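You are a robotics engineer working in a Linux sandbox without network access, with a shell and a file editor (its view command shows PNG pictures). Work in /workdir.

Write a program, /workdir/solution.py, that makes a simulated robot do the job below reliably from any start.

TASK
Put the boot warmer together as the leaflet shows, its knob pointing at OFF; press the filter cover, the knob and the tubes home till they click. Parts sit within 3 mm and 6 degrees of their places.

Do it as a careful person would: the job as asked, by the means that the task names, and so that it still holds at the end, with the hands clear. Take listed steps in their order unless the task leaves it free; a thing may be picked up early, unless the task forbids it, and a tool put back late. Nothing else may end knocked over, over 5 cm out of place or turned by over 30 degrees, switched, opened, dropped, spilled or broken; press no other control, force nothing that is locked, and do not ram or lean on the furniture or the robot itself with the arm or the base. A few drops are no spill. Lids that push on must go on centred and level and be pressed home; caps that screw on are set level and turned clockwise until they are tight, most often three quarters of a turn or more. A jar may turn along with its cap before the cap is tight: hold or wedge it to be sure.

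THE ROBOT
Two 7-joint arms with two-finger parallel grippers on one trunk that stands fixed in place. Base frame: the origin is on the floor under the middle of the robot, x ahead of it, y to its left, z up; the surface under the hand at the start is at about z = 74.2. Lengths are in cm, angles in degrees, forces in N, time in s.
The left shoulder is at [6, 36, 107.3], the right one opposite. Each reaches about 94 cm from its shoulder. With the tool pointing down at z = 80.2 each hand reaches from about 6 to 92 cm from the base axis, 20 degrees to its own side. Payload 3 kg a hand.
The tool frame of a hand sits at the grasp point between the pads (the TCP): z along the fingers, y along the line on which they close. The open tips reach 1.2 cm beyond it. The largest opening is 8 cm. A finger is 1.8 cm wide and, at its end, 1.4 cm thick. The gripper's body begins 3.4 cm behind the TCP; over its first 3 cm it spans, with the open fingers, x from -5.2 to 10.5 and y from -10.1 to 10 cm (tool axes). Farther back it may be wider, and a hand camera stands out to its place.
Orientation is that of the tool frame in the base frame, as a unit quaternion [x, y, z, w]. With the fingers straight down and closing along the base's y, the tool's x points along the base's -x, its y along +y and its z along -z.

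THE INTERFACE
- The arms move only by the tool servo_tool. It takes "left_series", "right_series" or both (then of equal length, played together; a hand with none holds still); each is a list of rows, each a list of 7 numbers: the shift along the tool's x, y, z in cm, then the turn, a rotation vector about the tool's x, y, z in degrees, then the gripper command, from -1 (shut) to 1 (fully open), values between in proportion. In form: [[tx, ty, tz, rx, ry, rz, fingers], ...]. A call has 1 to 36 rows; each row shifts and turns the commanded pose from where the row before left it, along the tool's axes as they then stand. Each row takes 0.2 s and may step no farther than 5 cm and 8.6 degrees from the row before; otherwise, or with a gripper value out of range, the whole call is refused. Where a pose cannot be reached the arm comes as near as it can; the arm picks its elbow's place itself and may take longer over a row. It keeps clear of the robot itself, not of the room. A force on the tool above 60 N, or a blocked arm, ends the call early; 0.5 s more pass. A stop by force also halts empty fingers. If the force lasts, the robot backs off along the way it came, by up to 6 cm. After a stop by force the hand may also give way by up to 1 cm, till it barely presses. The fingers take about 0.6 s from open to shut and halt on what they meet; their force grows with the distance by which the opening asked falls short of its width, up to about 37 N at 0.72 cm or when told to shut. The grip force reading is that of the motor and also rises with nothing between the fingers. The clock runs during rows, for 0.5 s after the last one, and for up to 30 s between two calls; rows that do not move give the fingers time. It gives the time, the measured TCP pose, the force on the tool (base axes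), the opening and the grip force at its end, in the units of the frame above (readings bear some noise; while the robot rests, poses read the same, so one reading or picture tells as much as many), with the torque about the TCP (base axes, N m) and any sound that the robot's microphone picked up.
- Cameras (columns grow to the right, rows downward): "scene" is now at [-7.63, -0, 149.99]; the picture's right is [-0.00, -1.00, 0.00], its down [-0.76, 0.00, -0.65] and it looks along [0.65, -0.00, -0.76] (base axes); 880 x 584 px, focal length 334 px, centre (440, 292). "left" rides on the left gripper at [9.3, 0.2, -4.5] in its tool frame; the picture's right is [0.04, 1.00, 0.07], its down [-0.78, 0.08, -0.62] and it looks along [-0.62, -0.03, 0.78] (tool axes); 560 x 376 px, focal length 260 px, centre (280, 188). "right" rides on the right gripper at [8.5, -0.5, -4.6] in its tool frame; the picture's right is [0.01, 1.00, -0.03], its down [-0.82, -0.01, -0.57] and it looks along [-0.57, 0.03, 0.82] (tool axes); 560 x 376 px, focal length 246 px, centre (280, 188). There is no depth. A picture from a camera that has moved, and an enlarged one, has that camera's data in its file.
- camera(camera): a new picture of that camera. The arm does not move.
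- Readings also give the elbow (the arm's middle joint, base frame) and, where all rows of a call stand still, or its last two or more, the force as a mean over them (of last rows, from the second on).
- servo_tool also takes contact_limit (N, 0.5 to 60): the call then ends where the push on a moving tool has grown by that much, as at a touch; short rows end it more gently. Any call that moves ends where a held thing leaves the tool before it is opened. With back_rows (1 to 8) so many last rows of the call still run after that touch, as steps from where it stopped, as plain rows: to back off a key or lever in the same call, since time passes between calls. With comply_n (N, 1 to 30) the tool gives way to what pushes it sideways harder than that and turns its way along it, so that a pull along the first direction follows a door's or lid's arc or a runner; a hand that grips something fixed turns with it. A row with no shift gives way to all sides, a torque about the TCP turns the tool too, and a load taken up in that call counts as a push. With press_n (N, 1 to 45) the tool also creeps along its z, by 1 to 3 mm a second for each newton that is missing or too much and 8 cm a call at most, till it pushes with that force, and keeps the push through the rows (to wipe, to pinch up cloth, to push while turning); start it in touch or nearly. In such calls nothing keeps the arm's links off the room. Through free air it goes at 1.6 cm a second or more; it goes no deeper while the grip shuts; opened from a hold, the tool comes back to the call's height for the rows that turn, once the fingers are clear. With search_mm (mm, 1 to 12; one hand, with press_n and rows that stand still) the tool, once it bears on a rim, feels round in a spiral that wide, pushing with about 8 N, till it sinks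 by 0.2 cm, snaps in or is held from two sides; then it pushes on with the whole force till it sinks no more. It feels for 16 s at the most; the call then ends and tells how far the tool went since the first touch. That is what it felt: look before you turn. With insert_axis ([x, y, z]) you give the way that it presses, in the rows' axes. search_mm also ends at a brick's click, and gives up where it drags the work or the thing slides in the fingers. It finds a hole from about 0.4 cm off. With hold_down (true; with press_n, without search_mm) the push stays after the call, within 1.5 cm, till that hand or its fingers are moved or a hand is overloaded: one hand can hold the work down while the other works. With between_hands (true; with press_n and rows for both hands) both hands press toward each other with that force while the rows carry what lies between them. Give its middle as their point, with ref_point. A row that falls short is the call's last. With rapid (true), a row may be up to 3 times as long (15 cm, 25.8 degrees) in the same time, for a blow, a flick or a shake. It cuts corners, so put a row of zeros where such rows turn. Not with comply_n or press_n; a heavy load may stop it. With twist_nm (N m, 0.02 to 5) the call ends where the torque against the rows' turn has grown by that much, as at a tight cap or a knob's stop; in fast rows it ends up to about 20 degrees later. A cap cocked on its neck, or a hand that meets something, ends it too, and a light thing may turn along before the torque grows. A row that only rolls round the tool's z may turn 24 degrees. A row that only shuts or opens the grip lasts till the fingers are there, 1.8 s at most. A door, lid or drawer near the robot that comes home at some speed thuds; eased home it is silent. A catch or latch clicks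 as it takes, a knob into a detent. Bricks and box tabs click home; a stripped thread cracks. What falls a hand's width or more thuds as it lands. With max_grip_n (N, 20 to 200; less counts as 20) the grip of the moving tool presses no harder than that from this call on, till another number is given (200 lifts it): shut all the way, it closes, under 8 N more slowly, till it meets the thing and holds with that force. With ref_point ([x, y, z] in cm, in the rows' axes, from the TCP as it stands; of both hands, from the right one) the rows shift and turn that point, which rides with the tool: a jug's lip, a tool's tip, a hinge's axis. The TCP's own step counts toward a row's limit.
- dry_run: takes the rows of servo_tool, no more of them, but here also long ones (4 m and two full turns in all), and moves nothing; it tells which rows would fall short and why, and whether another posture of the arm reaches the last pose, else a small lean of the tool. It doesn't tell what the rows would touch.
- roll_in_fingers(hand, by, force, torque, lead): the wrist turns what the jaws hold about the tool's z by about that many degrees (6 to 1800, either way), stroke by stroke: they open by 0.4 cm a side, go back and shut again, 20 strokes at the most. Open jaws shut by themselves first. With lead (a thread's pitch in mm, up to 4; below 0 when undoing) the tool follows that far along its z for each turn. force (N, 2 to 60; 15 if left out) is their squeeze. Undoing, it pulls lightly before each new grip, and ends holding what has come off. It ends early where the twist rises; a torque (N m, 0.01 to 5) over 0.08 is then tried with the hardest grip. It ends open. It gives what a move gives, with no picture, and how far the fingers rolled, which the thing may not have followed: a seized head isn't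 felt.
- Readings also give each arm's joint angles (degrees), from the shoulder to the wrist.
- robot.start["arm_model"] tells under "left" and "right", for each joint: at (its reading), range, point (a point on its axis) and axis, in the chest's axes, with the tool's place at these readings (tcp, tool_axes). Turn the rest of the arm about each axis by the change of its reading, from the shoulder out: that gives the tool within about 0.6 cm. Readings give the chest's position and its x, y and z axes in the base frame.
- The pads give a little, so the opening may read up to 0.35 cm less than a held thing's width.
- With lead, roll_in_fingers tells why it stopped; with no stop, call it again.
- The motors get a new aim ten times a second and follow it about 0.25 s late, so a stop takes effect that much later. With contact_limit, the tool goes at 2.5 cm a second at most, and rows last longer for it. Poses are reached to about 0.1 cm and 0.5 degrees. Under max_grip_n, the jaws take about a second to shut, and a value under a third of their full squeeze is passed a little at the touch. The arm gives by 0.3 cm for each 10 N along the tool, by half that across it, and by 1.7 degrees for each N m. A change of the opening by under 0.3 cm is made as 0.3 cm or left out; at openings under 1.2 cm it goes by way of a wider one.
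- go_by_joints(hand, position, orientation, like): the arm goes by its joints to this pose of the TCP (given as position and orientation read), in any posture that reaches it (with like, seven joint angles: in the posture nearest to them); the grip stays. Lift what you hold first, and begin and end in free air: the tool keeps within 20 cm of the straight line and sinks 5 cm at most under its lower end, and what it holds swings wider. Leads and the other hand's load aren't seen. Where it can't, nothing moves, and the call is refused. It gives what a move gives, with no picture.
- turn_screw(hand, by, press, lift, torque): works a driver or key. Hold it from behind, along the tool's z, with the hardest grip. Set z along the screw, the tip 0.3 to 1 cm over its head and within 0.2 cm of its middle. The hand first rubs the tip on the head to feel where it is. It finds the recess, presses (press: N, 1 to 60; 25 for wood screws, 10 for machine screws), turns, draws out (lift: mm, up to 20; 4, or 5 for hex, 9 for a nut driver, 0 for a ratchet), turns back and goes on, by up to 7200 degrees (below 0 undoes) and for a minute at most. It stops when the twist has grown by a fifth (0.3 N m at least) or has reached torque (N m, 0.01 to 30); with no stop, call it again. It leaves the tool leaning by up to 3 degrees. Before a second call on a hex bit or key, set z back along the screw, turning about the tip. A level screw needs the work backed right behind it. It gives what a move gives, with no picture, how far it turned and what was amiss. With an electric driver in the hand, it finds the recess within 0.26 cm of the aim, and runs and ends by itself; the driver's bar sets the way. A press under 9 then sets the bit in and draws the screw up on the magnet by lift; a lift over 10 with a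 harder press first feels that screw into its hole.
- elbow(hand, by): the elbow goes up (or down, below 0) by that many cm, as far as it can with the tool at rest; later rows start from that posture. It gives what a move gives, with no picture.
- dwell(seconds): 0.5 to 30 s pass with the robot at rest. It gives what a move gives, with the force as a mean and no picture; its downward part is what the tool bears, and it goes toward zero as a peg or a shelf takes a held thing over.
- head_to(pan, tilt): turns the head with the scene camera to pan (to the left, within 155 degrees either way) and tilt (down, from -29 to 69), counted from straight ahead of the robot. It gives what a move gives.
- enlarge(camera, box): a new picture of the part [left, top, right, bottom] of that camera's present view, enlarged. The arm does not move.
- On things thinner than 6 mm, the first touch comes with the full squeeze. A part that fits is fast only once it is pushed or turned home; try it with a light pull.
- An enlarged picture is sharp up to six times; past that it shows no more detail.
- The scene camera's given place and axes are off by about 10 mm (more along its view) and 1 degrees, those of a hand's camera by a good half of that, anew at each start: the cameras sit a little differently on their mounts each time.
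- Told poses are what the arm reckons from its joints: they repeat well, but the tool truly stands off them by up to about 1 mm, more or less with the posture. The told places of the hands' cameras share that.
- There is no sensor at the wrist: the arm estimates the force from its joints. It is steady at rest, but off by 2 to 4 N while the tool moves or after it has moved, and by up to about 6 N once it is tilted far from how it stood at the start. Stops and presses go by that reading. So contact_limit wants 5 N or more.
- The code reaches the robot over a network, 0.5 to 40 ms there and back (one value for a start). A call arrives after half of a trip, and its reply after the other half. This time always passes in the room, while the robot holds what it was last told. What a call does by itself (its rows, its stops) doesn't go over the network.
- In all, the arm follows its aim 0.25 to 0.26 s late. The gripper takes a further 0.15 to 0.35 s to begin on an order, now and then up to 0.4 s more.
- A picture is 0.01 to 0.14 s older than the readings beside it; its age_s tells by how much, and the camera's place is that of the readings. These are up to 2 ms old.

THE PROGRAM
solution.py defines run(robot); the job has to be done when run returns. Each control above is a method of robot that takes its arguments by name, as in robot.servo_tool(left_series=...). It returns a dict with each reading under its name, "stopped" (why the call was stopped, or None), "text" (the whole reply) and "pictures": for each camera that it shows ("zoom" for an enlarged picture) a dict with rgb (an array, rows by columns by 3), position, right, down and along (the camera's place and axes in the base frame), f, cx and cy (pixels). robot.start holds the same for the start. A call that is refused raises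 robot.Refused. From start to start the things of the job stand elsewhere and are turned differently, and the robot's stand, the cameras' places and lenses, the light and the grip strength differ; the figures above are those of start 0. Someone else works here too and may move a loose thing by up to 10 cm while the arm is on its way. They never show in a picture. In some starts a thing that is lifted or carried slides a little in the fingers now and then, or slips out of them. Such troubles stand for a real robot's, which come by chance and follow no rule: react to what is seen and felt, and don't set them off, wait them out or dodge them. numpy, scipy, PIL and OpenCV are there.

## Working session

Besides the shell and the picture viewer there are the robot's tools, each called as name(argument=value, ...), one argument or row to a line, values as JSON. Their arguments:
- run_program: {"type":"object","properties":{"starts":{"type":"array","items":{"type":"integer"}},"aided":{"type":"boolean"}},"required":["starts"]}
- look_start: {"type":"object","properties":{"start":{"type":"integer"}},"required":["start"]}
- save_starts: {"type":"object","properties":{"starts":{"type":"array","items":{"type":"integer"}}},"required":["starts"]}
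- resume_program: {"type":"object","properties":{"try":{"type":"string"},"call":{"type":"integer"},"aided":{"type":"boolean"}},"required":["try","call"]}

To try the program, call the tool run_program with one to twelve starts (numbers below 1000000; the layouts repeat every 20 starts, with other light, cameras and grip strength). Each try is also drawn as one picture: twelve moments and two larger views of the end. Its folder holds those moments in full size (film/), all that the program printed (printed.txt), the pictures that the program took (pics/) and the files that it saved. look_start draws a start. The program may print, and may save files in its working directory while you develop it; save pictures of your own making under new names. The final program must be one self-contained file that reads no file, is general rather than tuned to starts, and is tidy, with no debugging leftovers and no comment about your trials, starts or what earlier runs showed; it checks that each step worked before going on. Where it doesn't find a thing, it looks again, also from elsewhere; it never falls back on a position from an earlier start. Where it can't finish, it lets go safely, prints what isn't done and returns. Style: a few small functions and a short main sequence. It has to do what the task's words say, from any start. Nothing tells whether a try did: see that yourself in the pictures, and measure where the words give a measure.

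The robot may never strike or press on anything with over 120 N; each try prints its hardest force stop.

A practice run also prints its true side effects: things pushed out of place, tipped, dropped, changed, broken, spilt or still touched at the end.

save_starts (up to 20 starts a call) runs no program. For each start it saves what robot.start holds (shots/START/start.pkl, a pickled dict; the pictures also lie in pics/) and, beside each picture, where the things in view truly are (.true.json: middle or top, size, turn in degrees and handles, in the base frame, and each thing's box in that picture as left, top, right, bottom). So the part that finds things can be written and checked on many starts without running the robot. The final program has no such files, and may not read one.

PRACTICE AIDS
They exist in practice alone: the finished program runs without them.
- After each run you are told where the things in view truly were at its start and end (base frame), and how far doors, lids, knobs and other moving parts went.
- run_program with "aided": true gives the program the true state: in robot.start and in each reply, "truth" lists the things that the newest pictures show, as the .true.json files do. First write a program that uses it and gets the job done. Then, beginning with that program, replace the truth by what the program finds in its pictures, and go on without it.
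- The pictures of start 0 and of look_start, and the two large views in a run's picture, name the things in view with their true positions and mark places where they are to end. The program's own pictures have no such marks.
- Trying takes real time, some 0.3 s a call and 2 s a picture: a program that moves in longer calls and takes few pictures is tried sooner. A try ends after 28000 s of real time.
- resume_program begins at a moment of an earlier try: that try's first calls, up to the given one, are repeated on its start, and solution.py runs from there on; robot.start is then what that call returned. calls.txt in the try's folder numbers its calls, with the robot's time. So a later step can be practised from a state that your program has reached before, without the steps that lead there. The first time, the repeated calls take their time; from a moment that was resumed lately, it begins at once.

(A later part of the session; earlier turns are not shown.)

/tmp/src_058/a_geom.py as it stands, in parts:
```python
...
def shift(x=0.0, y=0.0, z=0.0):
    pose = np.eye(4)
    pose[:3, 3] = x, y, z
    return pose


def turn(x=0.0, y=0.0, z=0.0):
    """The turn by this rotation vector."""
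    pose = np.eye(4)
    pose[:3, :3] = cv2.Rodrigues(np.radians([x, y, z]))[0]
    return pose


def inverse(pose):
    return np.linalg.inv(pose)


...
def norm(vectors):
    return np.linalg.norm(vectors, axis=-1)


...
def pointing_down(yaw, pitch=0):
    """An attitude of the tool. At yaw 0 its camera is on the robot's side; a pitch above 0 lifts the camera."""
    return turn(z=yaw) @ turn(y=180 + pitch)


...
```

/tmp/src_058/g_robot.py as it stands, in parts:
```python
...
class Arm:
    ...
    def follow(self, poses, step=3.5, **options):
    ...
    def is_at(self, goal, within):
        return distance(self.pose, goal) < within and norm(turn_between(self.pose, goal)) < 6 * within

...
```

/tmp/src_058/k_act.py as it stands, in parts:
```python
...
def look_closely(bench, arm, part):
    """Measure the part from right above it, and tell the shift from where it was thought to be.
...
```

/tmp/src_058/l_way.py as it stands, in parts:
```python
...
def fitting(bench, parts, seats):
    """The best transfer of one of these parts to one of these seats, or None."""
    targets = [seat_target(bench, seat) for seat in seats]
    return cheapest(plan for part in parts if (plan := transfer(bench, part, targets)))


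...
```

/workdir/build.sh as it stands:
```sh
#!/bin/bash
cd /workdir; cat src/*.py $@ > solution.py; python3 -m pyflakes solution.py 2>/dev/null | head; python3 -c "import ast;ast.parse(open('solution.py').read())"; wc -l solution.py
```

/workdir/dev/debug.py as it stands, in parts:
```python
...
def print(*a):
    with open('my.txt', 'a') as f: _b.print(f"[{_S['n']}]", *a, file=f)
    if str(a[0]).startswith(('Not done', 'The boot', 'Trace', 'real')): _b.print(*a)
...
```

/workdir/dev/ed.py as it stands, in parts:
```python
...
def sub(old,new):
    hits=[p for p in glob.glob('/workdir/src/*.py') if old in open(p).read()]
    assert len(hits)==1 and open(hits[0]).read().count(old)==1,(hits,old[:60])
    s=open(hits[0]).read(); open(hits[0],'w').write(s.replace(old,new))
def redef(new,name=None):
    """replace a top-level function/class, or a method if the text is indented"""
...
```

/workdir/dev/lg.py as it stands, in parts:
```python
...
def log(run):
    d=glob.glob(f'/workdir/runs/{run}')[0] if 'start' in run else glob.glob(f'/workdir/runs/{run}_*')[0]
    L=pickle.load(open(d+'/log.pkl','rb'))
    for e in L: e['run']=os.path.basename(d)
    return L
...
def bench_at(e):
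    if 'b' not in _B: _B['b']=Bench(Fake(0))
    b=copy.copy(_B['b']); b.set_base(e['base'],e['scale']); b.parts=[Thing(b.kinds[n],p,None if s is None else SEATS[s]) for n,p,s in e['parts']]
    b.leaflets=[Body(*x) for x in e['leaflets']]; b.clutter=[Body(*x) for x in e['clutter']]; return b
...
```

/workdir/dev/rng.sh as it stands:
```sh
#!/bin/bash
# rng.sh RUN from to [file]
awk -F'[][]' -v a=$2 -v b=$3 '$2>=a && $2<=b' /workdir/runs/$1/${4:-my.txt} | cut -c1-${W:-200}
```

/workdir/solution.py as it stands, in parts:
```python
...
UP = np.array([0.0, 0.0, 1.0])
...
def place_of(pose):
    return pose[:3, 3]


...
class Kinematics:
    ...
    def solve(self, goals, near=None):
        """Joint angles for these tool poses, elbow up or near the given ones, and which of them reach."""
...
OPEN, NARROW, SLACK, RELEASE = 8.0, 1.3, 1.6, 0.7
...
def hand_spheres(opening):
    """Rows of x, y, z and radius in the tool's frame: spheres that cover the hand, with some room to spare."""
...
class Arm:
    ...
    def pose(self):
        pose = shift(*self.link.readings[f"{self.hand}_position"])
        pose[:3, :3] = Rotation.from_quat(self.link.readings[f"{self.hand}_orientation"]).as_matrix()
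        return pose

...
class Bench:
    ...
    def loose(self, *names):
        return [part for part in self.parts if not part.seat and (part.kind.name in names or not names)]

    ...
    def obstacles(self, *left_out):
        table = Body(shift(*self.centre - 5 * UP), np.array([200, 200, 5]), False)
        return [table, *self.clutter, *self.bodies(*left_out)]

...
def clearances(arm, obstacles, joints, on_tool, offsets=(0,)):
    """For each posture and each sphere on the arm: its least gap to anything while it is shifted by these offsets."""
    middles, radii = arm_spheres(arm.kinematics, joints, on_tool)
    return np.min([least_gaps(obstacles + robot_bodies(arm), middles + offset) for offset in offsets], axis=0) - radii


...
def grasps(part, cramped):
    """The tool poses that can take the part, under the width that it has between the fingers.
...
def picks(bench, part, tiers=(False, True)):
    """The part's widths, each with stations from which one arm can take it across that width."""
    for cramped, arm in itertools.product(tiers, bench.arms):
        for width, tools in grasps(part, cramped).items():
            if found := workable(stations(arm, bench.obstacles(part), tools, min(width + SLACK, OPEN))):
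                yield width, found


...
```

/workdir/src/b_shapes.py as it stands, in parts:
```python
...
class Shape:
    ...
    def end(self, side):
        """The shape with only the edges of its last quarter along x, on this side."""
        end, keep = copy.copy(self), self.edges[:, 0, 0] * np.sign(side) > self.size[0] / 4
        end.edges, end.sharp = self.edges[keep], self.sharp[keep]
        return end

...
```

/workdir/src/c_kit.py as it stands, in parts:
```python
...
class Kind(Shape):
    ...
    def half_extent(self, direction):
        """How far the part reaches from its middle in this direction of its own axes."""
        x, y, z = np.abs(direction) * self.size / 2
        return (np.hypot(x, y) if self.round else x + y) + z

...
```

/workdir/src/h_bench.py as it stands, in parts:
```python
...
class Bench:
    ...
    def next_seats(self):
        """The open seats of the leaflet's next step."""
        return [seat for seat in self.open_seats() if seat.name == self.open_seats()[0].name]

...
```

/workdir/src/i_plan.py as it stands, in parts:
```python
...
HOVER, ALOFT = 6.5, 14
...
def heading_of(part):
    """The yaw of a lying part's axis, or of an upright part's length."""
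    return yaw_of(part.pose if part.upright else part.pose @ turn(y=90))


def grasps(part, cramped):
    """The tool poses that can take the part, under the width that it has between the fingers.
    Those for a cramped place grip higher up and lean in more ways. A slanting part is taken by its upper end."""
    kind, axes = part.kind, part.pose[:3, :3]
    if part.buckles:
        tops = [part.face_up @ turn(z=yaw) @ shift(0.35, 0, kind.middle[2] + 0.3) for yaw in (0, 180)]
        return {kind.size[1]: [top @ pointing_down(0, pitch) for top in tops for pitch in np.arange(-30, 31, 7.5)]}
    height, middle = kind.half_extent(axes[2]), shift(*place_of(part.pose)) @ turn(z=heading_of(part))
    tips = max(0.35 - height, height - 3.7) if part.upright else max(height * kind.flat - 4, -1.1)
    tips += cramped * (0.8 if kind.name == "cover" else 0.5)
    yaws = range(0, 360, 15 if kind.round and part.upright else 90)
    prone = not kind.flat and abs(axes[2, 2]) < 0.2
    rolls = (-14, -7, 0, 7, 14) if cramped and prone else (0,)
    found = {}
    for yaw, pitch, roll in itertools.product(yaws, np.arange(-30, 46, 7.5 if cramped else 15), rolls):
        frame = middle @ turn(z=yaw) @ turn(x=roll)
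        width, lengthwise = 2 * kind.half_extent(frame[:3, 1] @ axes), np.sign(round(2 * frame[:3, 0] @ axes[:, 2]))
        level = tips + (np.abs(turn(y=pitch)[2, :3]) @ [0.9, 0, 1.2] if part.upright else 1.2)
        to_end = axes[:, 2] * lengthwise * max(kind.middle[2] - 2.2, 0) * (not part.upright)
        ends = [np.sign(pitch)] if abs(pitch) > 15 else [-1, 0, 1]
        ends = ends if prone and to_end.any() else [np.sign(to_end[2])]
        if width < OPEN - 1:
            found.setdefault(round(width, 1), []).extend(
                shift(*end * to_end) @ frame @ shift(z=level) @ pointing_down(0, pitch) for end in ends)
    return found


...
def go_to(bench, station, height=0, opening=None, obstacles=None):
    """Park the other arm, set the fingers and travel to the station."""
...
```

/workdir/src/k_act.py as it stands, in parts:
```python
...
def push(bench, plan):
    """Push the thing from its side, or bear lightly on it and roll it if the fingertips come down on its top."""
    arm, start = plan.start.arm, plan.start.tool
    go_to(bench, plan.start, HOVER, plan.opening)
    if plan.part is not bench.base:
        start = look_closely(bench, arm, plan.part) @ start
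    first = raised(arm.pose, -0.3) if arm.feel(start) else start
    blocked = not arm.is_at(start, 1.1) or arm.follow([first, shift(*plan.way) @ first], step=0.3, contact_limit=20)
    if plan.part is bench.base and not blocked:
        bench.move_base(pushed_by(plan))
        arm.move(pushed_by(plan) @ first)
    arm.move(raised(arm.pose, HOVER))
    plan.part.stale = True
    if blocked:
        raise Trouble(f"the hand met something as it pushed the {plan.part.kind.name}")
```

```bash
cd /workdir && cat runs/059_start225/printed.txt | cut -c1-200 | head -50; cut -c1-260 runs/059_start225/my.txt | head -70
```

```text
Not done: a tube is not fitted; a cup is not fitted; a cup is not fitted; a nozzle is not fitted; a nozzle is not fitted.
real 604 s, cpu 255
[4]  track [0.83] err [ 0.   -0.06  0.08] tilt 0.0/0 yaw 0.3
[5]  sighted tube scene s0.01 shown 0.38 off [0.   0.22 1.16] [-1.7 -0.5  0. ] err [-6.95 -5.38  6.53] tilt 1.8/145
[7]  sighted tube right s0.24 shown 0.70 off [ 0.   -0.28  0.43] [-2.8 -0.4 -0.1] err [-6.95 -5.88  5.8 ] tilt 2.9/145
[8] look_round missing ['tube'] bad [] clutter 7
[10] above ['tube']
[12] above ['tube']
[14] above ['tube']
[16] above ['tube']
[18] above ['tube']
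[20] above ['tube']
[20] Setback: no tube is to be seen.
[22]  track [0.83] err [ 0.   -0.06  0.08] tilt 0.0/0 yaw 0.3
[23]  sighted tube scene s0.03 shown 0.38 off [0.   0.09 2.3 ] [-1.5 -1.  -0. ] err [-6.95 -5.51  7.66] tilt 1.8/145
[25]  sighted tube right s0.23 shown 0.70 off [ 0.   -0.26  0.45] [-2.5 -1.2 -0.3] err [-6.95 -5.86  5.81] tilt 2.8/145
[26] PUSH base [2.97 0.43 0.  ]
[31] Setback: the hand met something as it pushed the base.
[35]  track [0.84 0.73] err [ 0.   -0.1   0.08] tilt 0.0/0 yaw 0.4
[36]  sighted tube scene s0.05 shown 0.35 off [0.   0.25 2.35] [-2.4 -1.2  0.1] err [-11.66  -1.51   2.42] tilt 2.7/0
[38]  sighted tube right s0.22 shown 0.70 off [0.   0.3  0.01] [-2.9  0.6  0. ] err [-6.56 -6.46  6.58] tilt 2.9/127
[39] PUSH base [2.97 0.44 0.  ]
[43] Setback: the hand met something as it pushed the base.
[45]  track [0.85] err [ 0.   -0.1   0.08] tilt 0.0/0 yaw 0.4
[45] PUSH base [2.97 0.44 0.  ]
[50] Setback: the hand met something as it pushed the base.
[52]  track [0.84] err [ 0.   -0.1   0.08] tilt 0.0/0 yaw 0.4
[52] PUSH tube [-2.67 -1.37  0.  ]
[54]  close s0.84 moved [-0.04 -0.03 -0.02] err [-0.06  0.31 -0.5 ] tilt 61.1/127
[56] Setback: the hand met something as it pushed the tube.
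[58]  track [0.85] err [ 0.   -0.1   0.08] tilt 0.0/0 yaw 0.4
[59]  sighted tube scene s0.03 shown 0.33 off [0.   0.32 1.52] [-1.8 -0.   0.1] err [-11.76  -1.44   1.58] tilt 1.8/0
[61]  sighted tube right s0.20 shown 0.70 off [ 0.   -0.23  0.37] [-2.7 -0.3 -0.2] err [-6.66 -6.98  6.94] tilt 2.7/127
[62] look_round missing [] bad ['tube err [ 0.63 -0.13 -0.48] tilt 60.0/127'] clutter 6
[62] PUSH tube [-2.67 -1.37  0.  ]
[64]  close s0.91 moved [-0.46 -0.16  0.01] err [ 0.18 -0.29 -0.47] tilt 60.0/127
[66] Setback: the hand met something as it pushed the tube.
[69]  track [0.84] err [ 0.   -0.1   0.08] tilt 0.0/0 yaw 0.4
[70]  sighted tube scene s0.04 shown 0.33 off [0.   0.18 2.3 ] [-3.  -0.4  0.1] err [-11.76  -1.57   2.37] tilt 3.0/0
[72]  sighted tube right s0.23 shown 0.70 off [ 0.   -0.39  0.37] [-3.2 -0.   0.1] err [-11.76  -2.15   0.44] tilt 3.2/0
[73] look_round missing [] bad ['tube err [ 0.62 -0.11 -0.48] tilt 60.0/127'] clutter 7
[73] PUSH tube [-2.66 -1.38  0.  ]
[75]  close s0.89 moved [-0.45 -0.17 -0.01] err [ 0.17 -0.28 -0.49] tilt 60.0/127
[77] Setback: the hand met something as it pushed the tube.
[79]  track [0.83] err [ 0.   -0.1   0.08] tilt 0.0/0 yaw 0.4
[80]  sighted tube scene s0.03 shown 0.33 off [0.   0.31 2.15] [-1.9 -0.5  0.1] err [-11.76  -1.44   2.22] tilt 2.0/0
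[82]  sighted tube right s0.22 shown 0.70 off [ 0.   -0.09  0.27] [-2.6  0.1  0.1] err [-6.66 -6.85  6.84] tilt 2.6/127
[83] PUSH tube [-2.67 -1.37  0.  ]
[87] above []
[87]  close s0.73 moved [0. 0. 0.] err [ 0.06  0.34 -0.48] tilt 60.0/127
[87] Setback: the tube does not lie as it was seen.
[89]  track [0.85] err [ 0.   -0.1   0.08] tilt 0.0/0 yaw 0.4
[89] PUSH base [2.97 0.44 0.  ]
[93] Setback: the hand met something as it pushed the base.
[97]  track [0.84 0.75] err [ 0.06 -0.05  0.08] tilt 0.0/0 yaw 0.4
[97] PUSH base [2.97 0.44 0.  ]
[101] Setback: the hand met something as it pushed the base.
[104]  track [0.85] err [-0.04 -0.05  0.08] tilt 0.0/0 yaw 0.4
[104] PUSH base [2.97 0.44 0.  ]
[109] Setback: the hand met something as it pushed the base.
[112]  track [0.86 0.76] err [ 0.03 -0.11  0.08] tilt 0.0/0 yaw 0.4
[112] PUSH base [2.97 0.44 0.  ]
[116] Setback: the hand met something as it pushed the base.
[118]  track [0.85] err [-0.07 -0.11  0.08] tilt 0.0/0 yaw 0.4
[118] PUSH base [2.97 0.44 0.  ]
[123] Setback: the hand met something as it pushed the base.
[126]  track [0.85 0.76] err [ 0.01 -0.04  0.08] tilt 0.0/0 yaw 0.3
[126] PUSH base [2.97 0.43 0.  ]
[130] Setback: the hand met something as it pushed the base.
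[133]  track [0.83 0.74] err [ 0.01 -0.08  0.08] tilt 0.0/0 yaw 0.2
[133] look_round missing [] bad ['tube err [-0.57 -0.29  0.47] tilt 50.0/126'] clutter 7
[133] PUSH base [2.97 0.43 0.  ]
```

View /workdir/runs/059_start225/film.png

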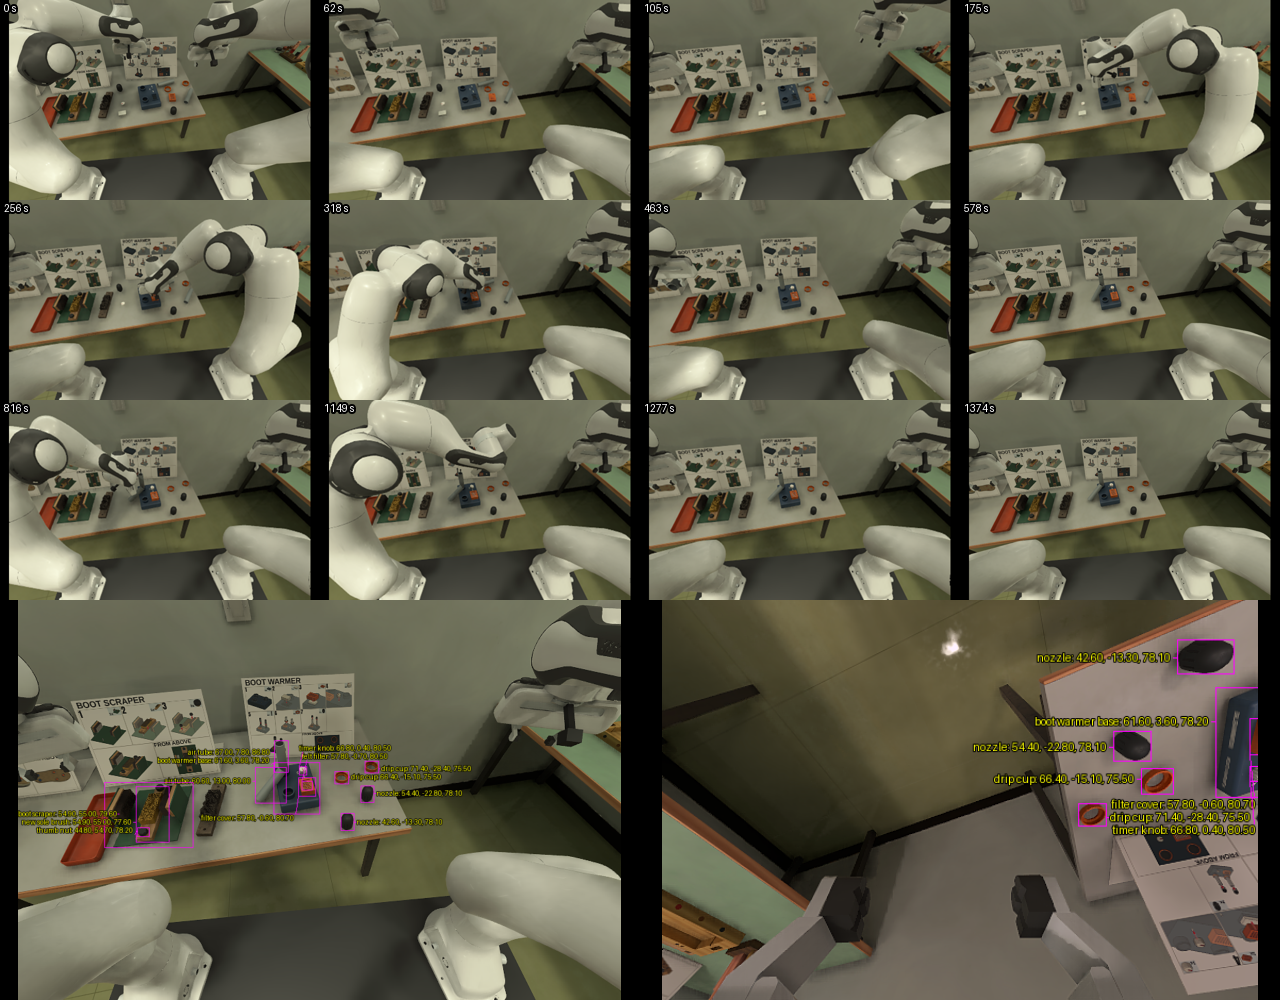

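```bash
cd /workdir && W=250 dev/rng.sh 059_start225 26 57; cat dev/debug.py | cut -c1-200 | head -130; cat dev/t9.py | head -30
```

```text
[26] PUSH base [2.97 0.43 0.  ]
[31] Setback: the hand met something as it pushed the base.
[35]  track [0.84 0.73] err [ 0.   -0.1   0.08] tilt 0.0/0 yaw 0.4
[36]  sighted tube scene s0.05 shown 0.35 off [0.   0.25 2.35] [-2.4 -1.2  0.1] err [-11.66  -1.51   2.42] tilt 2.7/0
[38]  sighted tube right s0.22 shown 0.70 off [0.   0.3  0.01] [-2.9  0.6  0. ] err [-6.56 -6.46  6.58] tilt 2.9/127
[39] PUSH base [2.97 0.44 0.  ]
[43] Setback: the hand met something as it pushed the base.
[45]  track [0.85] err [ 0.   -0.1   0.08] tilt 0.0/0 yaw 0.4
[45] PUSH base [2.97 0.44 0.  ]
[50] Setback: the hand met something as it pushed the base.
[52]  track [0.84] err [ 0.   -0.1   0.08] tilt 0.0/0 yaw 0.4
[52] PUSH tube [-2.67 -1.37  0.  ]
[54]  close s0.84 moved [-0.04 -0.03 -0.02] err [-0.06  0.31 -0.5 ] tilt 61.1/127
[56] Setback: the hand met something as it pushed the tube.


# ================= practice logging (not part of the final program)
import pickle as _pk, time as _time, traceback as _tb
np.set_printoptions(precision=2, suppress=True, linewidth=200)
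_N = {'boot warmer base': 'base', 'felt filter': 'felt', 'filter cover': 'cover', 'timer knob': 'knob', 'air tube': 'tube', 'drip cup': 'cup', 'nozzle': 'nozzle'}
_S = dict(n=0, truth=[], pic=None, log=[], bench=None, depth=0, calls=[])
import builtins as _b
def print(*a):
    with open('my.txt', 'a') as f: _b.print(f"[{_S['n']}]", *a, file=f)
    if str(a[0]).startswith(('Not done', 'The boot', 'Trace', 'real')): _b.print(*a)
_p = print
_call = Link.call
def _logged(self, control, **kw):
    _S['n'] += 1
    r = _call(self, control, **kw)
    if r.get('pictures'):
        _S['pic'] = list(r['pictures'].values())[0]; _S['truth'] = r.get('truth', [])
    hand = kw.get('hand') or ('left' if 'left_series' in kw else 'right')
    opts = {k: v for k, v in kw.items() if k in ('contact_limit', 'press_n', 'search_mm')}
    heard = re.findall('heard:.*', r['text'])
    odd = [l[:110] for l in r['text'].split('\n') if not re.match(r'(time_s|left_|right_|chest|head pan|heard|stops so far|stopped|\w+ joints allow)', l) and control in ('servo_tool', 'go_by_joints') 
    line = f"{control} {hand[0]} {opts} {(r.get('stopped') or '').split(';')[0][-60:]} {heard} pos {r.get(hand + '_position')} F {r.get(hand + '_ft_force')} w {r.get(hand + '_grip_width')}"
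    _S['calls'].append(f"[{_S['n']}] t={r.get('time_s')} " + (line + ' | '.join(odd) if 'camera' not in kw else control + ' ' + kw['camera']))
    if (r.get('stopped') and 'as was asked' not in r['stopped']) or heard or control == 'go_by_joints' or 'search_mm' in opts: _p('!', line)
    return r
Link.call = _logged
def _true(name, pose):
    c = [t for t in _S['truth'] if _N.get(t['name']) == name and 'centre' in t]
    return min(c, key=lambda t: norm(np.array(t['centre']) - place_of(pose))) if c else None
def _err(name, pose):
    t = _true(name, pose)
    if not t: return ''
    per = {'felt': 180, 'cover': 180, 'knob': 360, 'base': 360}.get(name)
    return f"err {place_of(pose) - t['centre']} tilt {tilt_of(pose):.1f}/{t['tilt']}" + (f" yaw {wrap(yaw_of(pose) - t['yaw'], per):.1f}" if per else '')
def _snap(tag, camera, things, **more):
    b = _S['bench']
    pic = dict(_S['pic']); pic['rgb'] = cv2.imencode('.png', pic['rgb'])[1]
    _S['log'].append(dict(n=_S['n'], tag=tag, pic=pic, cam=camera.name, cor=camera.correction, tone=camera.table_tone, truth=_S['truth'], things=things, scale=b.base.kind.scale,
                          base=b.base.pose, parts=[(p.kind.name, p.pose, p.seat and SEATS.index(p.seat)) for p in b.parts], leaflets=[tuple(x) for x in b.leaflets], clutter=[tuple(x) for x in b.clutte
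                          tool=camera.arm and camera.arm.pose, width=camera.arm and camera.arm.width, **more))
def _wrap(name, before=None, after=None):
    f = globals()[name]
    def g(*a, **k):
        memo = before(*a, **k) if before else None
        _S['scores'] = []; r = None
        try:
            r = f(*a, **k); return r
        finally:
            if after:
                try: after(r, memo, *a, **k)
                except Exception: _tb.print_exc()
    globals()[name] = g
_settled = settled
def settled(*a, **k):
    r = _settled(*a, **k); _S.setdefault('scores', []).append(r[0]); return r
_sc = lambda: f"s{max(_S['scores'], default=0):.2f}"
def _a(r, m, b, pose, views, h=None): _S['bench'] = b; _p('calibrate', h, f'scale {b.base.kind.scale:.3f}', place_of(b.base.pose), _err('base', b.base.pose), [(round(sum(t['size'][:2]) / 32, 3), t['fo
_wrap('calibrate', after=_a)
def _a(r, m, b):
    _S['pic'], _S['truth'] = _S['wide']
    bad = [f"{p.kind.name} {_err(p.kind.name, p.pose)}" for p in b.parts + [b.base] if (t := _true(p.kind.name, p.pose)) and norm(place_of(p.pose) - t['centre']) > (.45 if p.seat or p is b.base else .
    miss = [n for n in b.kinds if b.missing(n)]
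    if bad or miss or not b.fitted: _p('look_round missing', miss, 'bad', bad, 'clutter', len(b.clutter))
    _snap('round', b.scene, [(p.kind.name, p.pose) for p in b.parts + [b.base]])
_wrap('track_base', lambda b, view: _S.update(wide=(_S['pic'], _S['truth'])), lambda r, m, b, view: _p(' track', np.array(_S['scores']), _err('base', b.base.pose)))
_wrap('look_round', after=_a)
def _a(r, m, b, view, areas, **more):
    c, rad = areas[0]
    if rad < WORK_RADIUS:
        _p('above', [n for n in b.kinds if b.missing(n)]); _snap('above', min(b.arms, key=lambda a: distance(a.pose, view.pose)).camera, [(p.kind.name, p.pose) for p in b.parts], centre=c, radius=rad)
_wrap('add_parts', after=_a)
_wrap('pick', lambda b, plan: _p('PICK', plan.part.kind.name, plan.pick.arm.hand, f'cost {plan.cost:.1f} lean {180 - tilt_of(plan.pick.tool):.0f}', place_of(plan.part.pose), 'to seat' if plan.target.s
_wrap('push', lambda b, plan: _p('PUSH', plan.part.kind.name, plan.way))
def _a(r, m, b, arm, part): _p(' close', _sc(), 'moved', place_of(part.pose) - place_of(m), _err(part.kind.name, part.pose)); _snap('close', arm.camera, [(part.kind.name, part.pose)], before=m)
_wrap('look_closely', lambda b, arm, part: part.pose, _a)
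def _a(r, m, arm, view):
    _p(' hold', _sc(), f'w {arm.width}', 'slid', place_of(arm.hold) - place_of(m), m[:3, :3] @ turn_between(m, arm.hold), _err(arm.load.kind.name, arm.pose @ arm.hold)); _snap('hold', arm.camera, [(ar
_wrap('measure_hold', lambda arm, view: arm.hold, _a)
def _a(r, m, b, seat, view):
    _p(' seat', _sc(), r is not None and (place_of(r) - place_of(b.seat_pose(seat)), turn_between(b.seat_pose(seat), r)))
_wrap('seat_in_view', after=_a)
_wrap('lower_into', after=lambda r, m, b, arm, seat, tool: _p(' lowered', place_of(arm.pose) - place_of(tool)))
def _a(r, m, b, seat, cam):
    _p(' sighted', seat.name, cam.name, f's{r[0]:.2f} shown {r[2]:.2f}', 'off', place_of(r[1]) - place_of(b.seat_pose(seat)), turn_between(b.seat_pose(seat), r[1]).round(1), _err(seat.name, r[1])); _s
_wrap('seen_in_seat', after=_a)
_wrap('check', after=lambda r, m, b, part: _p(' inspect', part.checked))
_wrap('press_home', after=lambda r, m, b, part: _p(' pressed', part.clicked))
for _name in ('firm_hold', 'light_hold'): _wrap(_name, after=lambda r, *a: _S['scores'].append(r[0]))
def _a(r, m, arm, obstacles):
    d = arm.joints - arm.kinematics.solve([arm.parking])[0][0]
    if not m: _S['calls'].append(f'parked {arm.hand} {d.round()}')
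_wrap('park', lambda arm, obstacles: arm.is_at(arm.parking, 1), _a)
def _a(r, m, b, arm, held): _p(' inplace', r, _sc()); _snap('inplace', b.scene, [('base', b.base.pose)])
_wrap('base_in_place', after=_a)
def _verdict():
    _S['bench'].link.call('camera', camera='scene')
    T = [t for t in _S['truth'] if t['name'] in _N]
    base = [t for t in T if _N[t['name']] == 'base']
    if not base: return
    base = base[0]; sc = sum(base['size'][:2]) / 32; out = []
    for seat in SEATS:
        goal = shift(*base['centre'][:2], base['foot_top_z'][0]) @ turn(z=base['yaw']) @ shift(*np.r_[seat.spot, seat.floor] * sc + Kind(seat.name, sc).middle)
        t = _true(seat.name, goal)
        if not t: out.append(seat.name + ' unseen'); continue
        d = norm(place_of(goal) - t['centre']); per = {'felt': 180, 'cover': 180, 'knob': 360}.get(seat.name, 1e-3)
        a = max(abs(wrap(t['tilt'], 180)), abs(wrap(t['yaw'] - base['yaw'], per)))
        if d > 0.25 or a > 2.5: out.append(f'{seat.name} {d:.2f} {a:.0f}')
    _p('VERDICT', out, 'clicks', _S['bench'].link.clicks)
_run = run
def run(robot):
    t0 = _time.time()
    try: _run(robot)
    except Exception: print(_tb.format_exc())
    finally:
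        try: _verdict()
        except Exception: print(_tb.format_exc())
        _pk.dump(_S['log'], open('log.pkl', 'wb')); open('mycalls.txt', 'w').write('\n'.join(_S['calls'])); print(f'real {_time.time() - t0:.0f} s, cpu {_time.process_time():.0f}')
from lg import *
def state(run,n):
    L=log(run); e=[e for e in L if e['n']==n and e['tag']=='round'][0]; b=bench_at(e)
    R=[e for e in L if e['tag']=='round']; b0=bench_at(R[3]); b0.note_layout(); b.layout,b.footing=b0.layout,b0.footing
    return b
```

```bash
cd /workdir && W=220 dev/rng.sh 059_start225 26 57 mycalls.txt; ./build.sh; cd dev; python3 - <<'EOF'
from lg import *
L=log('059_start225')
print([(e['n'],e['tag']) for e in L if e['tag']=='round'])
import solution as s
for n in (26,39):
  e=[e for e in L if e['tag']=='round' and e['n']>=n-1][0]; b=bench_at(e)
  t=b.loose('tube')[0]; print(e['n'],place_of(t.pose),t.pose[:3,2], [(tt['centre'],tt['tilt'],tt['yaw']) for tt in e['truth'] if 'tube' in tt['name']])
  print([(place_of(c.pose).round(1),c.half.round(1)) for c in b.clutter])
  print({w:len(v) for w,v in grasps(t,True).items()})
  print([(w,len(f),f[0].cost) for w,f in picks(b,t)])
  for w,tools in grasps(t,True).items():
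    for arm in b.arms:
      j,r=arm.kinematics.solve(np.array(tools))
      g=clearances(arm,b.obstacles(t),j,hand_spheres(min(w+SLACK,OPEN)),[0*UP,3*UP,6.5*UP]).min(axis=1)
      print(arm.hand,r.astype(int),g.round(1))
EOF
```

```text
[26] t=657.5 servo_tool r {}  [] pos [36.1, -51.96, 114.24] F [0.4, -0.7, -0.7] w 8.0
[27] t=674.7 servo_tool r {}  [] pos [46.15, 1.03, 85.01] F [1.7, 1.3, 0.0] w 5.92
[28] t=675.4 servo_tool r {}  [] pos [46.41, 1.0, 85.03] F [1.6, 0.3, -0.6] w 5.92
[29] t=680.3 servo_tool r {'contact_limit': 6}  [] pos [46.35, 1.09, 78.67] F [1.8, -0.2, -0.1] w 5.92
[30] t=682.4 servo_tool r {'contact_limit': 20} hand): the force on the tool changed by as much as was asked [] pos [47.16, 1.2, 78.61] F [0.6, -0.4, -0.5] w 5.92
[31] t=683.9 servo_tool r {}  [] pos [47.18, 1.17, 85.17] F [2.2, 0.3, -2.0] w 5.92
[32] t=690.8 servo_tool r {}  [] pos [35.95, -51.85, 114.49] F [1.2, -0.5, -0.3] w 5.92
[33] t=691.6 servo_tool r {}  [] pos [36.02, -51.94, 114.27] F [2.3, 0.7, -1.3] w 5.92
[34] t=None enlarge scene
[35] t=None enlarge scene
[36] t=None enlarge scene
[37] t=697.7 servo_tool r {}  [] pos [55.31, -21.63, 112.57] F [0.4, 0.8, -2.1] w 5.92
[38] t=None enlarge right
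[39] t=704.0 servo_tool r {}  [] pos [36.02, -52.0, 114.43] F [0.5, 0.3, -1.3] w 5.92
[40] t=720.2 servo_tool r {}  [] pos [46.66, 1.07, 85.08] F [1.0, -1.0, 0.3] w 5.92
[41] t=725.1 servo_tool r {'contact_limit': 6}  [] pos [46.41, 0.97, 78.73] F [1.3, 0.4, -1.6] w 5.92
[42] t=727.1 servo_tool r {'contact_limit': 20} hand): the force on the tool changed by as much as was asked [] pos [47.21, 1.29, 78.63] F [1.1, -0.9, -2.1] w 5.92
[43] t=728.6 servo_tool r {}  [] pos [47.2, 1.27, 85.11] F [2.0, -0.1, -2.0] w 5.92
[44] t=735.5 servo_tool r {}  [] pos [35.93, -51.94, 114.28] F [1.5, 0.2, -2.7] w 5.92
[45] t=None enlarge scene
[46] t=743.5 servo_tool r {}  [] pos [46.43, 1.25, 85.35] F [1.1, 1.0, -1.0] w 5.92
[47] t=744.2 servo_tool r {}  [] pos [46.55, 1.08, 85.05] F [0.7, 1.6, -0.4] w 5.92
[48] t=749.1 servo_tool r {'contact_limit': 6}  [] pos [46.54, 1.08, 78.7] F [3.1, 0.8, 0.0] w 5.92
[49] t=751.1 servo_tool r {'contact_limit': 20} hand): the force on the tool changed by as much as was asked [] pos [47.21, 1.25, 78.59] F [-0.1, -1.8, -1.7] w 5.92
[50] t=752.6 servo_tool r {}  [] pos [47.29, 1.22, 85.13] F [1.2, -0.2, -0.3] w 5.92
[51] t=759.5 servo_tool r {}  [] pos [35.87, -51.94, 114.32] F [1.9, 0.2, -1.7] w 5.92
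[52] t=None enlarge scene
[53] t=769.6 servo_tool l {}  [] pos [57.03, 16.8, 85.73] F [2.1, 0.6, -0.5] w 1.32
[54] t=None enlarge left
[55] t=774.8 servo_tool l {'contact_limit': 6} hand): the force on the tool changed by as much as was asked [] pos [57.54, 17.13, 80.53] F [1.6, -1.1, -0.5] w 1.32
[56] t=776.3 servo_tool l {}  [] pos [57.41, 17.11, 87.05] F [1.8, -0.3, -1.4] w 1.32
[57] t=782.5 servo_tool l {}  [] pos [36.05, 52.0, 114.33] F [2.5, 1.5, 0.2] w 1.32
2107 solution.py
[(8, 'round'), (26, 'round'), (39, 'round'), (45, 'round'), (52, 'round'), (62, 'round'), (73, 'round'), (83, 'round'), (89, 'round'), (97, 'round'), (104, 'round'), (112, 'round'), (118, 'round'), (126, 'round'), (133, 'round'), (140, 'round'), (149, 'round'), (164, 'round'), (180, 'round'), (188, 'round'), (195, 'round')]
26 [58.63 11.23 81.34] [ 0.34 -0.55  0.77] [([59.0, 11.0, 81.5], 145, -100.0), ([63.8, 7.2, 86.8], 0, -90.0)]
[(array([57.3, 52.5, 74.8]), array([ 8.5,  8.5, 10.5], dtype=float32)), (array([53.8, 35.5, 74.8]), array([4., 4., 6.], dtype=float32)), (array([58.8, 35. , 74.8]), array([4., 4., 6.], dtype=float32)), (array([62.3, 35. , 74.8]), array([4., 4., 6.], dtype=float32)), (array([46.3, 36. , 74.8]), array([3., 3., 5.], dtype=float32)), (array([65.8, 34.5, 74.8]), array([2.9, 2.9, 4.9], dtype=float32)), (array([56.3, 37.5, 74.8]), array([2., 2., 4.], dtype=float32))]
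{np.float64(3.4): 22}
[]
left [1 1 1 1 1 1 1 1 1 1 1 1 1 1 1 1 1 1 1 1 1 1] [-4.  -4.3 -4.  -3.  -2.  -0.9 -0.7 -0.5 -0.6 -0.3  0.1 -1.1 -2.  -2.8 -2.8 -2.  -3.  -4.  -4.3 -4.  -3.2 -2.4]
right [1 1 1 1 1 1 1 1 1 1 1 1 1 1 1 1 1 1 1 1 1 1] [-4.  -4.3 -4.  -3.  -2.  -0.9 -0.7 -0.5 -0.6 -0.3  0.1 -1.1 -2.  -2.8 -2.8 -2.  -3.  -4.  -4.3 -4.  -3.2 -2.4]
39 [58.79 12.54 79.82] [ 0.4  -0.77  0.5 ] [([58.7, 12.2, 80.3], 127, -104.0), ([63.8, 7.2, 86.8], 0, -90.0)]
[(array([57.3, 52.5, 74.8]), array([ 8.5,  8.5, 10.5], dtype=float32)), (array([53.8, 35.5, 74.8]), array([4., 4., 6.], dtype=float32)), (array([59.8, 35. , 74.8]), array([4., 4., 6.], dtype=float32)), (array([63.3, 35. , 74.8]), array([3.6, 3.6, 5.6], dtype=float32)), (array([46.3, 36. , 74.8]), array([3., 3., 5.], dtype=float32)), (array([56.8, 37. , 74.8]), array([2.5, 2.5, 4.5], dtype=float32)), (array([65.8, 33.5, 74.8]), array([2.5, 2.5, 4.5], dtype=float32)), (array([66.3, 35.5, 74.8]), array([2., 2., 4.], dtype=float32))]
{np.float64(3.4): 22}
[]
left [1 1 1 1 1 1 1 1 1 1 1 1 1 1 1 1 1 1 1 1 1 1] [-3.7 -4.4 -4.1 -3.7 -2.9 -1.7 -1.2 -1.5 -1.4 -2.1 -2.  -1.4 -2.2 -3.1 -2.8 -2.9 -3.7 -4.1 -4.4 -3.7 -2.9 -2.4]
right [1 1 1 1 1 1 1 1 1 1 1 1 1 1 1 1 1 1 1 1 1 1] [-3.7 -4.4 -4.1 -3.7 -2.9 -1.7 -1.2 -1.5 -1.4 -2.1 -2.  -1.4 -2.2 -3.1 -2.8 -2.9 -3.7 -4.1 -4.4 -3.7 -2.9 -2.4]
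```

```bash
cd /workdir; grep -n "contact_limit': 20" runs/057*/mycalls.txt | cut -c1-200; grep -n "SLACK" src/g_robot.py src/f_kin.py | head -3; cd dev; python3 - <<'EOF'
from ed import *
redef('''
def grasps(part, cramped):
    """The tool poses that can take the part, under the width that it has between the fingers.
    Those for a cramped place grip higher up and lean in more ways. A slanting part is taken by its upper end."""
    kind, axes = part.kind, part.pose[:3, :3]
    if part.buckles:
        tops = [part.face_up @ turn(z=yaw) @ shift(0.35, 0, kind.middle[2] + 0.3) for yaw in (0, 180)]
        return {kind.size[1]: [top @ pointing_down(0, pitch) for top in tops for pitch in np.arange(-30, 31, 7.5)]}
    height, middle = kind.half_extent(axes[2]), shift(*place_of(part.pose)) @ turn(z=heading_of(part))
    tips = max(0.35 - height, height - 3.7) if part.upright else max(height * kind.flat - 4, -1.1)
    tips += cramped * (0.8 if kind.name == "cover" else 0.5)
    yaws = range(0, 360, 15 if kind.round and part.upright else 90)
    rolls = np.linspace(-14, 14, 5) / norm(axes[:2, 2]) if cramped and not (kind.flat or part.upright) else [0]
    spins, found = [part.pose @ turn(z=roll) @ inverse(part.pose) for roll in rolls], {}
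    for yaw, pitch, spin in itertools.product(yaws, np.arange(-30, 46, 7.5 if cramped else 15), spins):
        frame = middle @ turn(z=yaw)
        width, lengthwise = 2 * kind.half_extent(frame[:3, 1] @ axes), np.sign(round(2 * frame[:3, 0] @ axes[:, 2]))
        level = tips + (np.abs(turn(y=pitch)[2, :3]) @ [0.9, 0, 1.2] if part.upright else 1.2)
        to_end = axes[:, 2] * lengthwise * max(kind.middle[2] - 2.2, 0) * (not part.upright)
        ends = [np.sign(pitch)] if abs(pitch) > 15 else [-1, 0, 1]
        ends = ends if abs(to_end[2]) < 0.2 * norm(to_end) else [np.sign(to_end[2])]
        if width < OPEN - 1:
            found.setdefault(round(width, 1), []).extend(
                spin @ shift(*end * to_end) @ frame @ shift(z=level) @ pointing_down(0, pitch) for end in ends)
    return found
''')
sub('''    arm, start = plan.start.arm, plan.start.tool
    go_to(bench, plan.start, HOVER, plan.opening)
    if plan.part is not bench.base:
        start = look_closely(bench, arm, plan.part) @ start
''','''    arm, start, force = plan.start.arm, plan.start.tool, 45
    go_to(bench, plan.start, HOVER, plan.opening)
    if plan.part is not bench.base:
        start, force = look_closely(bench, arm, plan.part) @ start, 20
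''')
sub('''    blocked = not arm.is_at(start, 1.1) or arm.follow([first, shift(*plan.way) @ first], step=0.3, contact_limit=20)
''','''    blocked = not arm.is_at(start, 1.1) or arm.follow([first, shift(*plan.way) @ first], step=0.3, contact_limit=force)
''')
EOF
cd ..; ./build.sh; awk 'length>120' src/*.py; cd dev; python3 - <<'EOF'
from lg import *
L=log('059_start225')
for n in (26,39):
  e=[e for e in L if e['tag']=='round' and e['n']>=n-1][0]; b=bench_at(e)
  t=b.loose('tube')[0]
  print({w:len(v) for w,v in grasps(t,True).items()})
  print([(w,len(f),f[0].cost) for w,f in picks(b,t)])
  p=fitting(b,[t],b.next_seats()); print(p and p.cost)
EOF
```

```text
24:[23] t=803.7 servo_tool l {'contact_limit': 20}  [] pos [62.6, -16.81, 78.4] F [1.6, 4.6, 1.9] w 6.05
25:[24] t=804.6 servo_tool l {'contact_limit': 20}  [] pos [62.43, -17.25, 78.39] F [1.6, 7.9, 1.3] w 6.05
src/f_kin.py:64:OPEN, NARROW, SLACK, RELEASE = 8.0, 1.3, 1.6, 0.7
2106 solution.py
{np.float64(3.4): 110}
[(np.float64(3.4), 1, np.float64(5.515381773893196)), (np.float64(3.4), 3, np.float64(3.4483422948682096))]
16.699017935335284
{np.float64(3.4): 110}
[(np.float64(3.4), 1, np.float64(4.8759849057171145)), (np.float64(3.4), 3, np.float64(2.8628940267983145))]
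16.60417034849744
```

```bash
cd /workdir; ./build.sh dev/debug.py dev/e52.py
```

```text
2235 solution.py
```

resume_program(
  try="054_start225",
  call=205,
  aided=true,
)

```text
start 225: the program ran to its end; ended at 3034 s after 336 calls; force stops 0; side effects: none; picture: runs/060_start225/film.png
truly, at the start (base frame, cm): boot warmer base middle [58.4, 2.9, 78.2], turned 8.0 degrees; felt filter middle [45.7, 21.9, 75.5], turned 98.0 degrees; drip cup middle [66.2, -12.5, 75.5], turned -156.0 degrees; nozzle middle [69.0, 26.0, 78.1], turned 9.0 degrees; drip cup middle [71.4, -28.4, 75.5], turned 76.0 degrees; nozzle middle [42.6, -13.3, 78.1], turned 85.0 degrees; filter cover middle [56.6, -14.7, 75.7], turned -2.0 degrees; timer knob middle [54.2, 22.2, 75.5], turned -58.0 degrees; air tube middle [72.8, -11.8, 76.4], turned -73.0 degrees; air tube middle [56.7, -27.4, 76.4], turned -30.0 degrees; leaflet middle [91.9, -0.4, 89.0], turned -91.0 degrees; worn sole brush middle [55.3, 34.7, 76.8], turned -94.0 degrees; light switch rocker middle [104.1, 19.1, 124.9], turned to 7.0 degrees (shut -7.0, open 7.0)
truly, at the end (base frame, cm): boot warmer base middle [58.7, 2.3, 78.2], turned 5.0 degrees; felt filter middle [54.7, -1.7, 80.5], turned 5.0 degrees; drip cup middle [52.5, 5.2, 82.5], turned -162.0 degrees; nozzle middle [52.5, 5.3, 95.9], turned -17.0 degrees; drip cup middle [64.3, 6.3, 82.5], turned 126.0 degrees; nozzle middle [64.3, 6.3, 95.9], turned 136.0 degrees; filter cover middle [54.7, -1.7, 80.7], turned 5.0 degrees; timer knob middle [63.8, -1.1, 80.5], turned 7.0 degrees; air tube middle [52.5, 5.2, 86.8], turned 35.0 degrees; air tube middle [64.3, 6.3, 86.8], turned -93.0 degrees; thumb nut middle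 [44.8, 54.7, 78.2], turned -88.0 degrees; boot scraper middle [54.9, 55.0, 79.6], turned -88.0 degrees; new sole brush middle [54.9, 55.0, 77.6], turned -88.0 degrees
truly, parts that move: light switch rocker turns from -7 (shut) to 7 (open) degrees: 7 at the start, 7 to 7 on the way, 7 at the end
The boot warmer is put together.
real 2995 s, cpu 1956
```

```bash
cd /workdir; grep -v "track\|sighted\|above" runs/060_start225/my.txt | cut -c1-190 | head -90
```

```text
[8] look_round missing ['tube'] bad [] clutter 7
[21] Setback: no tube is to be seen.
[27] PICK tube right cost 16.7 lean 42 [58.63 11.24 81.34] to seat
[30]  close s0.57 moved [ 1.15 -0.67 -0.71] err [ 0.78 -0.43 -0.87] tilt 27.3/145
[30] Setback: the tube does not lie as it was seen.
[33] look_round missing [] bad ['tube err [ 0.78 -0.43 -0.87] tilt 27.3/145'] clutter 7
[33] PICK tube right cost 14.0 lean 36 [59.78 10.57 80.63] to seat
[36]  close s0.52 moved [1.8  1.19 0.56] err [ 2.69  0.76 -0.31] tilt 40.7/145
[36] Setback: the tube does not lie as it was seen.
[43] look_round missing ['tube'] bad [] clutter 8
[53] PICK tube left cost 9.6 lean 30 [ 47.06 -32.    77.33] to seat
[55]  close s0.59 moved [ 1.75 -0.97  0.13] err [-14.99 -40.17  -9.34] tilt 119.1/0
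[55] Setback: the tube does not lie as it was seen.
[63] look_round missing ['tube'] bad [] clutter 7
[77] Setback: no way was found to take the tube.
[79] look_round missing [] bad ['tube err [ 0.97 -2.56 -3.18] tilt 83.7/0'] clutter 7
[79] PUSH tube [ 4.47  0.53 -0.  ]
[82]  close s0.32 moved [0. 0. 0.] err [ 0.97 -2.56 -3.18] tilt 83.7/0
[82] Setback: the tube does not lie as it was seen.
[88] look_round missing ['tube'] bad [] clutter 9
[98] PICK tube right cost 6.5 lean 30 [ 41.11 -26.95  76.36] to seat
[101]  close s0.54 moved [-0.23 -0.09 -3.23] err [-18.01 -38.04  -8.37] tilt 117.0/145
[101] Setback: the tube does not lie as it was seen.
[108] look_round missing ['tube'] bad [] clutter 7
[132] Setback: no way was found to take the tube.
[134] look_round missing [] bad ['tube err [ 6.63 48.91 -5.51] tilt 50.0/145'] clutter 7
[146] Setback: no way was found to take the tube.
[148] look_round missing [] bad ['tube err [ 6.58 48.68 -4.91] tilt 50.0/145'] clutter 8
[161] Setback: no way was found to take the tube.
[163] look_round missing [] bad ['tube err [ 6.61 48.93 -5.01] tilt 51.7/145'] clutter 7
[176] Setback: no way was found to take the tube.
[178] look_round missing [] bad ['tube err [ 6.55 48.8  -4.74] tilt 51.8/145'] clutter 7
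[181] Setback: no way was found to take the tube.
[187] look_round missing ['tube'] bad [] clutter 8
[212] Setback: no way was found to take the tube.
[214] look_round missing [] bad ['tube err [ 6.49 48.5  -3.86] tilt 52.3/145'] clutter 7
[214] PUSH tube [ 3.   -0.13 -0.  ]
[216]  close s0.28 moved [0. 0. 0.] err [ 6.49 48.5  -3.86] tilt 52.3/145
[216] Setback: the tube does not lie as it was seen.
[222] look_round missing ['tube'] bad [] clutter 8
[225] PUSH tube [ 3.77  2.45 -0.  ]
[228] ! servo_tool l {}  ['heard: thud'] pos [57.88, -0.98, 111.24] F [2.5, 1.3, 2.0] w 1.44
[229]  close s0.85 moved [0. 0. 0.] err [-4.06  3.15 -4.2 ] tilt 47.5/0
[229] Setback: the tube does not lie as it was seen.
[233] PICK tube left cost 20.1 lean 0 [68.26 29.29 76.47] to seat
[235]  close s0.87 moved [-0.   -0.03  0.  ] err [-0.04 -0.04  0.07] tilt 90.0/90
[243]  hold s0.87 w 3.32 slid [ 0.07  0.01 -0.03] [0.   0.06 0.02] err [-0.01  0.13 -0.05] tilt 0.1/180
[243]  seat s0.00 False
[244]  seat s0.00 False
[245]  inplace True s0.77
[248] ! servo_tool l {'press_n': 10, 'search_mm': 4}  [] pos [52.52, 5.79, 91.68] F [0.8, 5.4, 1.7] w 3.34
[249] ! servo_tool l {'press_n': 20}  ['heard: snap'] pos [52.49, 5.91, 91.51] F [-1.5, 11.1, 19.8] w 3.34
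[249]  lowered [-0.03  0.11 -0.34]
[255] ! go_by_joints l {}  [] pos [35.97, 52.03, 114.28] F [2.4, 2.0, -0.3] w 4.04
[258]  inspect True
[258] PICK cup right cost 1.7 lean 0 [ 66.53 -15.17  75.56] to seat
[260]  close s0.87 moved [-0.14  0.06  0.  ] err [-0.02 -0.01  0.06] tilt 0.0/0
[266]  hold s0.72 w 5.4 slid [-0.09  0.03 -0.  ] [-0.01 -0.08  0.  ] err [0.02 0.03 0.1 ] tilt 0.2/0
[266]  seat s0.00 (array([-0.11,  0.03, -0.01]), array([-0.  , -0.01, -0.01]))
[268]  lowered [ 0.    0.   -0.06]
[273]  inspect True
[273] PICK cup right cost 1.7 lean 0 [ 71.58 -28.59  75.56] to seat
[275]  close s0.88 moved [-0.17  0.11  0.  ] err [ 0.01 -0.08  0.06] tilt 0.0/0
[280] ! servo_tool r {} stopped in row 8 (right hand): the held thing left the tool ['heard: thud'] pos [72.31, -13.54, 92.0] F [0.1, 0.0, -2.3] w 3.76
[281] Setback: the cup slipped.
[287] PICK cup right cost 1.8 lean 0 [ 73.76 -19.21  75.56] to seat
[289]  close s0.89 moved [-0.14  0.07  0.  ] err [-0.07 -0.03  0.06] tilt 0.0/0
[295]  hold s0.72 w 5.48 slid [-0.09  0.03  0.02] [ 0.   -0.06  0.  ] err [-0.01  0.05  0.07] tilt 0.1/0
[295]  seat s0.00 (array([-0.06,  0.06, -0.  ]), array([-0.01, -0.02,  0.23]))
[297]  lowered [-0.01  0.11 -0.07]
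[303]  inspect True
[303] PICK nozzle left cost 0.0 lean 0 [ 42.7  -13.44  78.2 ] to seat
[306]  close s0.99 moved [-0.1   0.04  0.  ] err [-0.  -0.1  0.1] tilt 0.0/0
[312]  hold s0.80 w 3.96 slid [ 0.01 -0.03 -0.08] [-0.   -0.01 -0.  ] err [ 0.   -0.1   0.12] tilt 0.4/0
[312]  seat s0.00 (array([-0.1 , -0.04,  0.01]), array([ 0.06, -0.02, -0.18]))
[314]  lowered [-0.03 -0.01  0.15]
[320]  inspect True
[320] PICK nozzle right cost 0.2 lean 0 [ 54.48 -22.89  78.2 ] to seat
[322]  close s0.97 moved [-0.13  0.07  0.  ] err [-0.05 -0.02  0.1 ] tilt 0.0/0
[328]  hold s0.81 w 3.96 slid [ 0.01 -0.03 -0.09] [-0.01 -0.02 -0.  ] err [ 0.02 -0.07  0.17] tilt 0.3/1
[328]  seat s0.00 (array([-0.12,  0.01, -0.01]), array([-0.02,  0.  , -0.  ]))
[330]  lowered [0.01 0.03 0.13]
[335]  inspect True
[335] The boot warmer is put together.
[336] VERDICT [] clicks 1
[336] real 2995 s, cpu 1956
```

```bash
cd /workdir; ./build.sh; cd dev; cat lg.py | head -60; python3 - <<'EOF'
from lg import *
L=log('060_start225')
print([(e['n'],e['tag']) for e in L if e['tag']=='close'])
EOF
```

```text
2106 solution.py
from sim import *
np.set_printoptions(precision=2,suppress=True,linewidth=200)
def log(run):
    d=glob.glob(f'/workdir/runs/{run}')[0] if 'start' in run else glob.glob(f'/workdir/runs/{run}_*')[0]
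    L=pickle.load(open(d+'/log.pkl','rb'))
    for e in L: e['run']=os.path.basename(d)
    return L
def pic_of(e): return dict(e['pic'],rgb=cv2.imdecode(e['pic']['rgb'],1))
def view_of(e):
    v=View(pic_of(e),e['cor'],e['tone'])
    return v.past(apply(e['tool'],hand_bodies(e['width']))) if e['cam']!='scene' else v
_B={}
def bench_at(e):
    if 'b' not in _B: _B['b']=Bench(Fake(0))
    b=copy.copy(_B['b']); b.set_base(e['base'],e['scale']); b.parts=[Thing(b.kinds[n],p,None if s is None else SEATS[s]) for n,p,s in e['parts']]
    b.leaflets=[Body(*x) for x in e['leaflets']]; b.clutter=[Body(*x) for x in e['clutter']]; return b
def drawn(e,things=None,r=7):
    im=draw(pic_of(e),[(Kind(n,e['scale']),p,view_of(e)) for n,p in (e['things'] if things is None else things)],r=r)
    im=cv2.resize(im,(560,376),interpolation=cv2.INTER_AREA) if e['cam']!='scene' else im
    cv2.putText(im,f"{e['run']} {e['n']} {e['tag']}",(5,18),0,.55,(0,255,0),2); return im
if __name__=='__main__':
    ims=[]
    for a in sys.argv[1:]:
        run,ns=a.split(':'); L=log(run); ims+=[drawn(e) for n in ns.split(',') for e in L if str(e['n'])==n]
    sheet(ims,3 if ims[0].shape[1]<600 else 2,'/tmp/v.png')
[(30, 'close'), (36, 'close'), (55, 'close'), (82, 'close'), (101, 'close'), (216, 'close'), (229, 'close'), (235, 'close'), (260, 'close'), (275, 'close'), (289, 'close'), (306, 'close'), (322, 'close')]
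```

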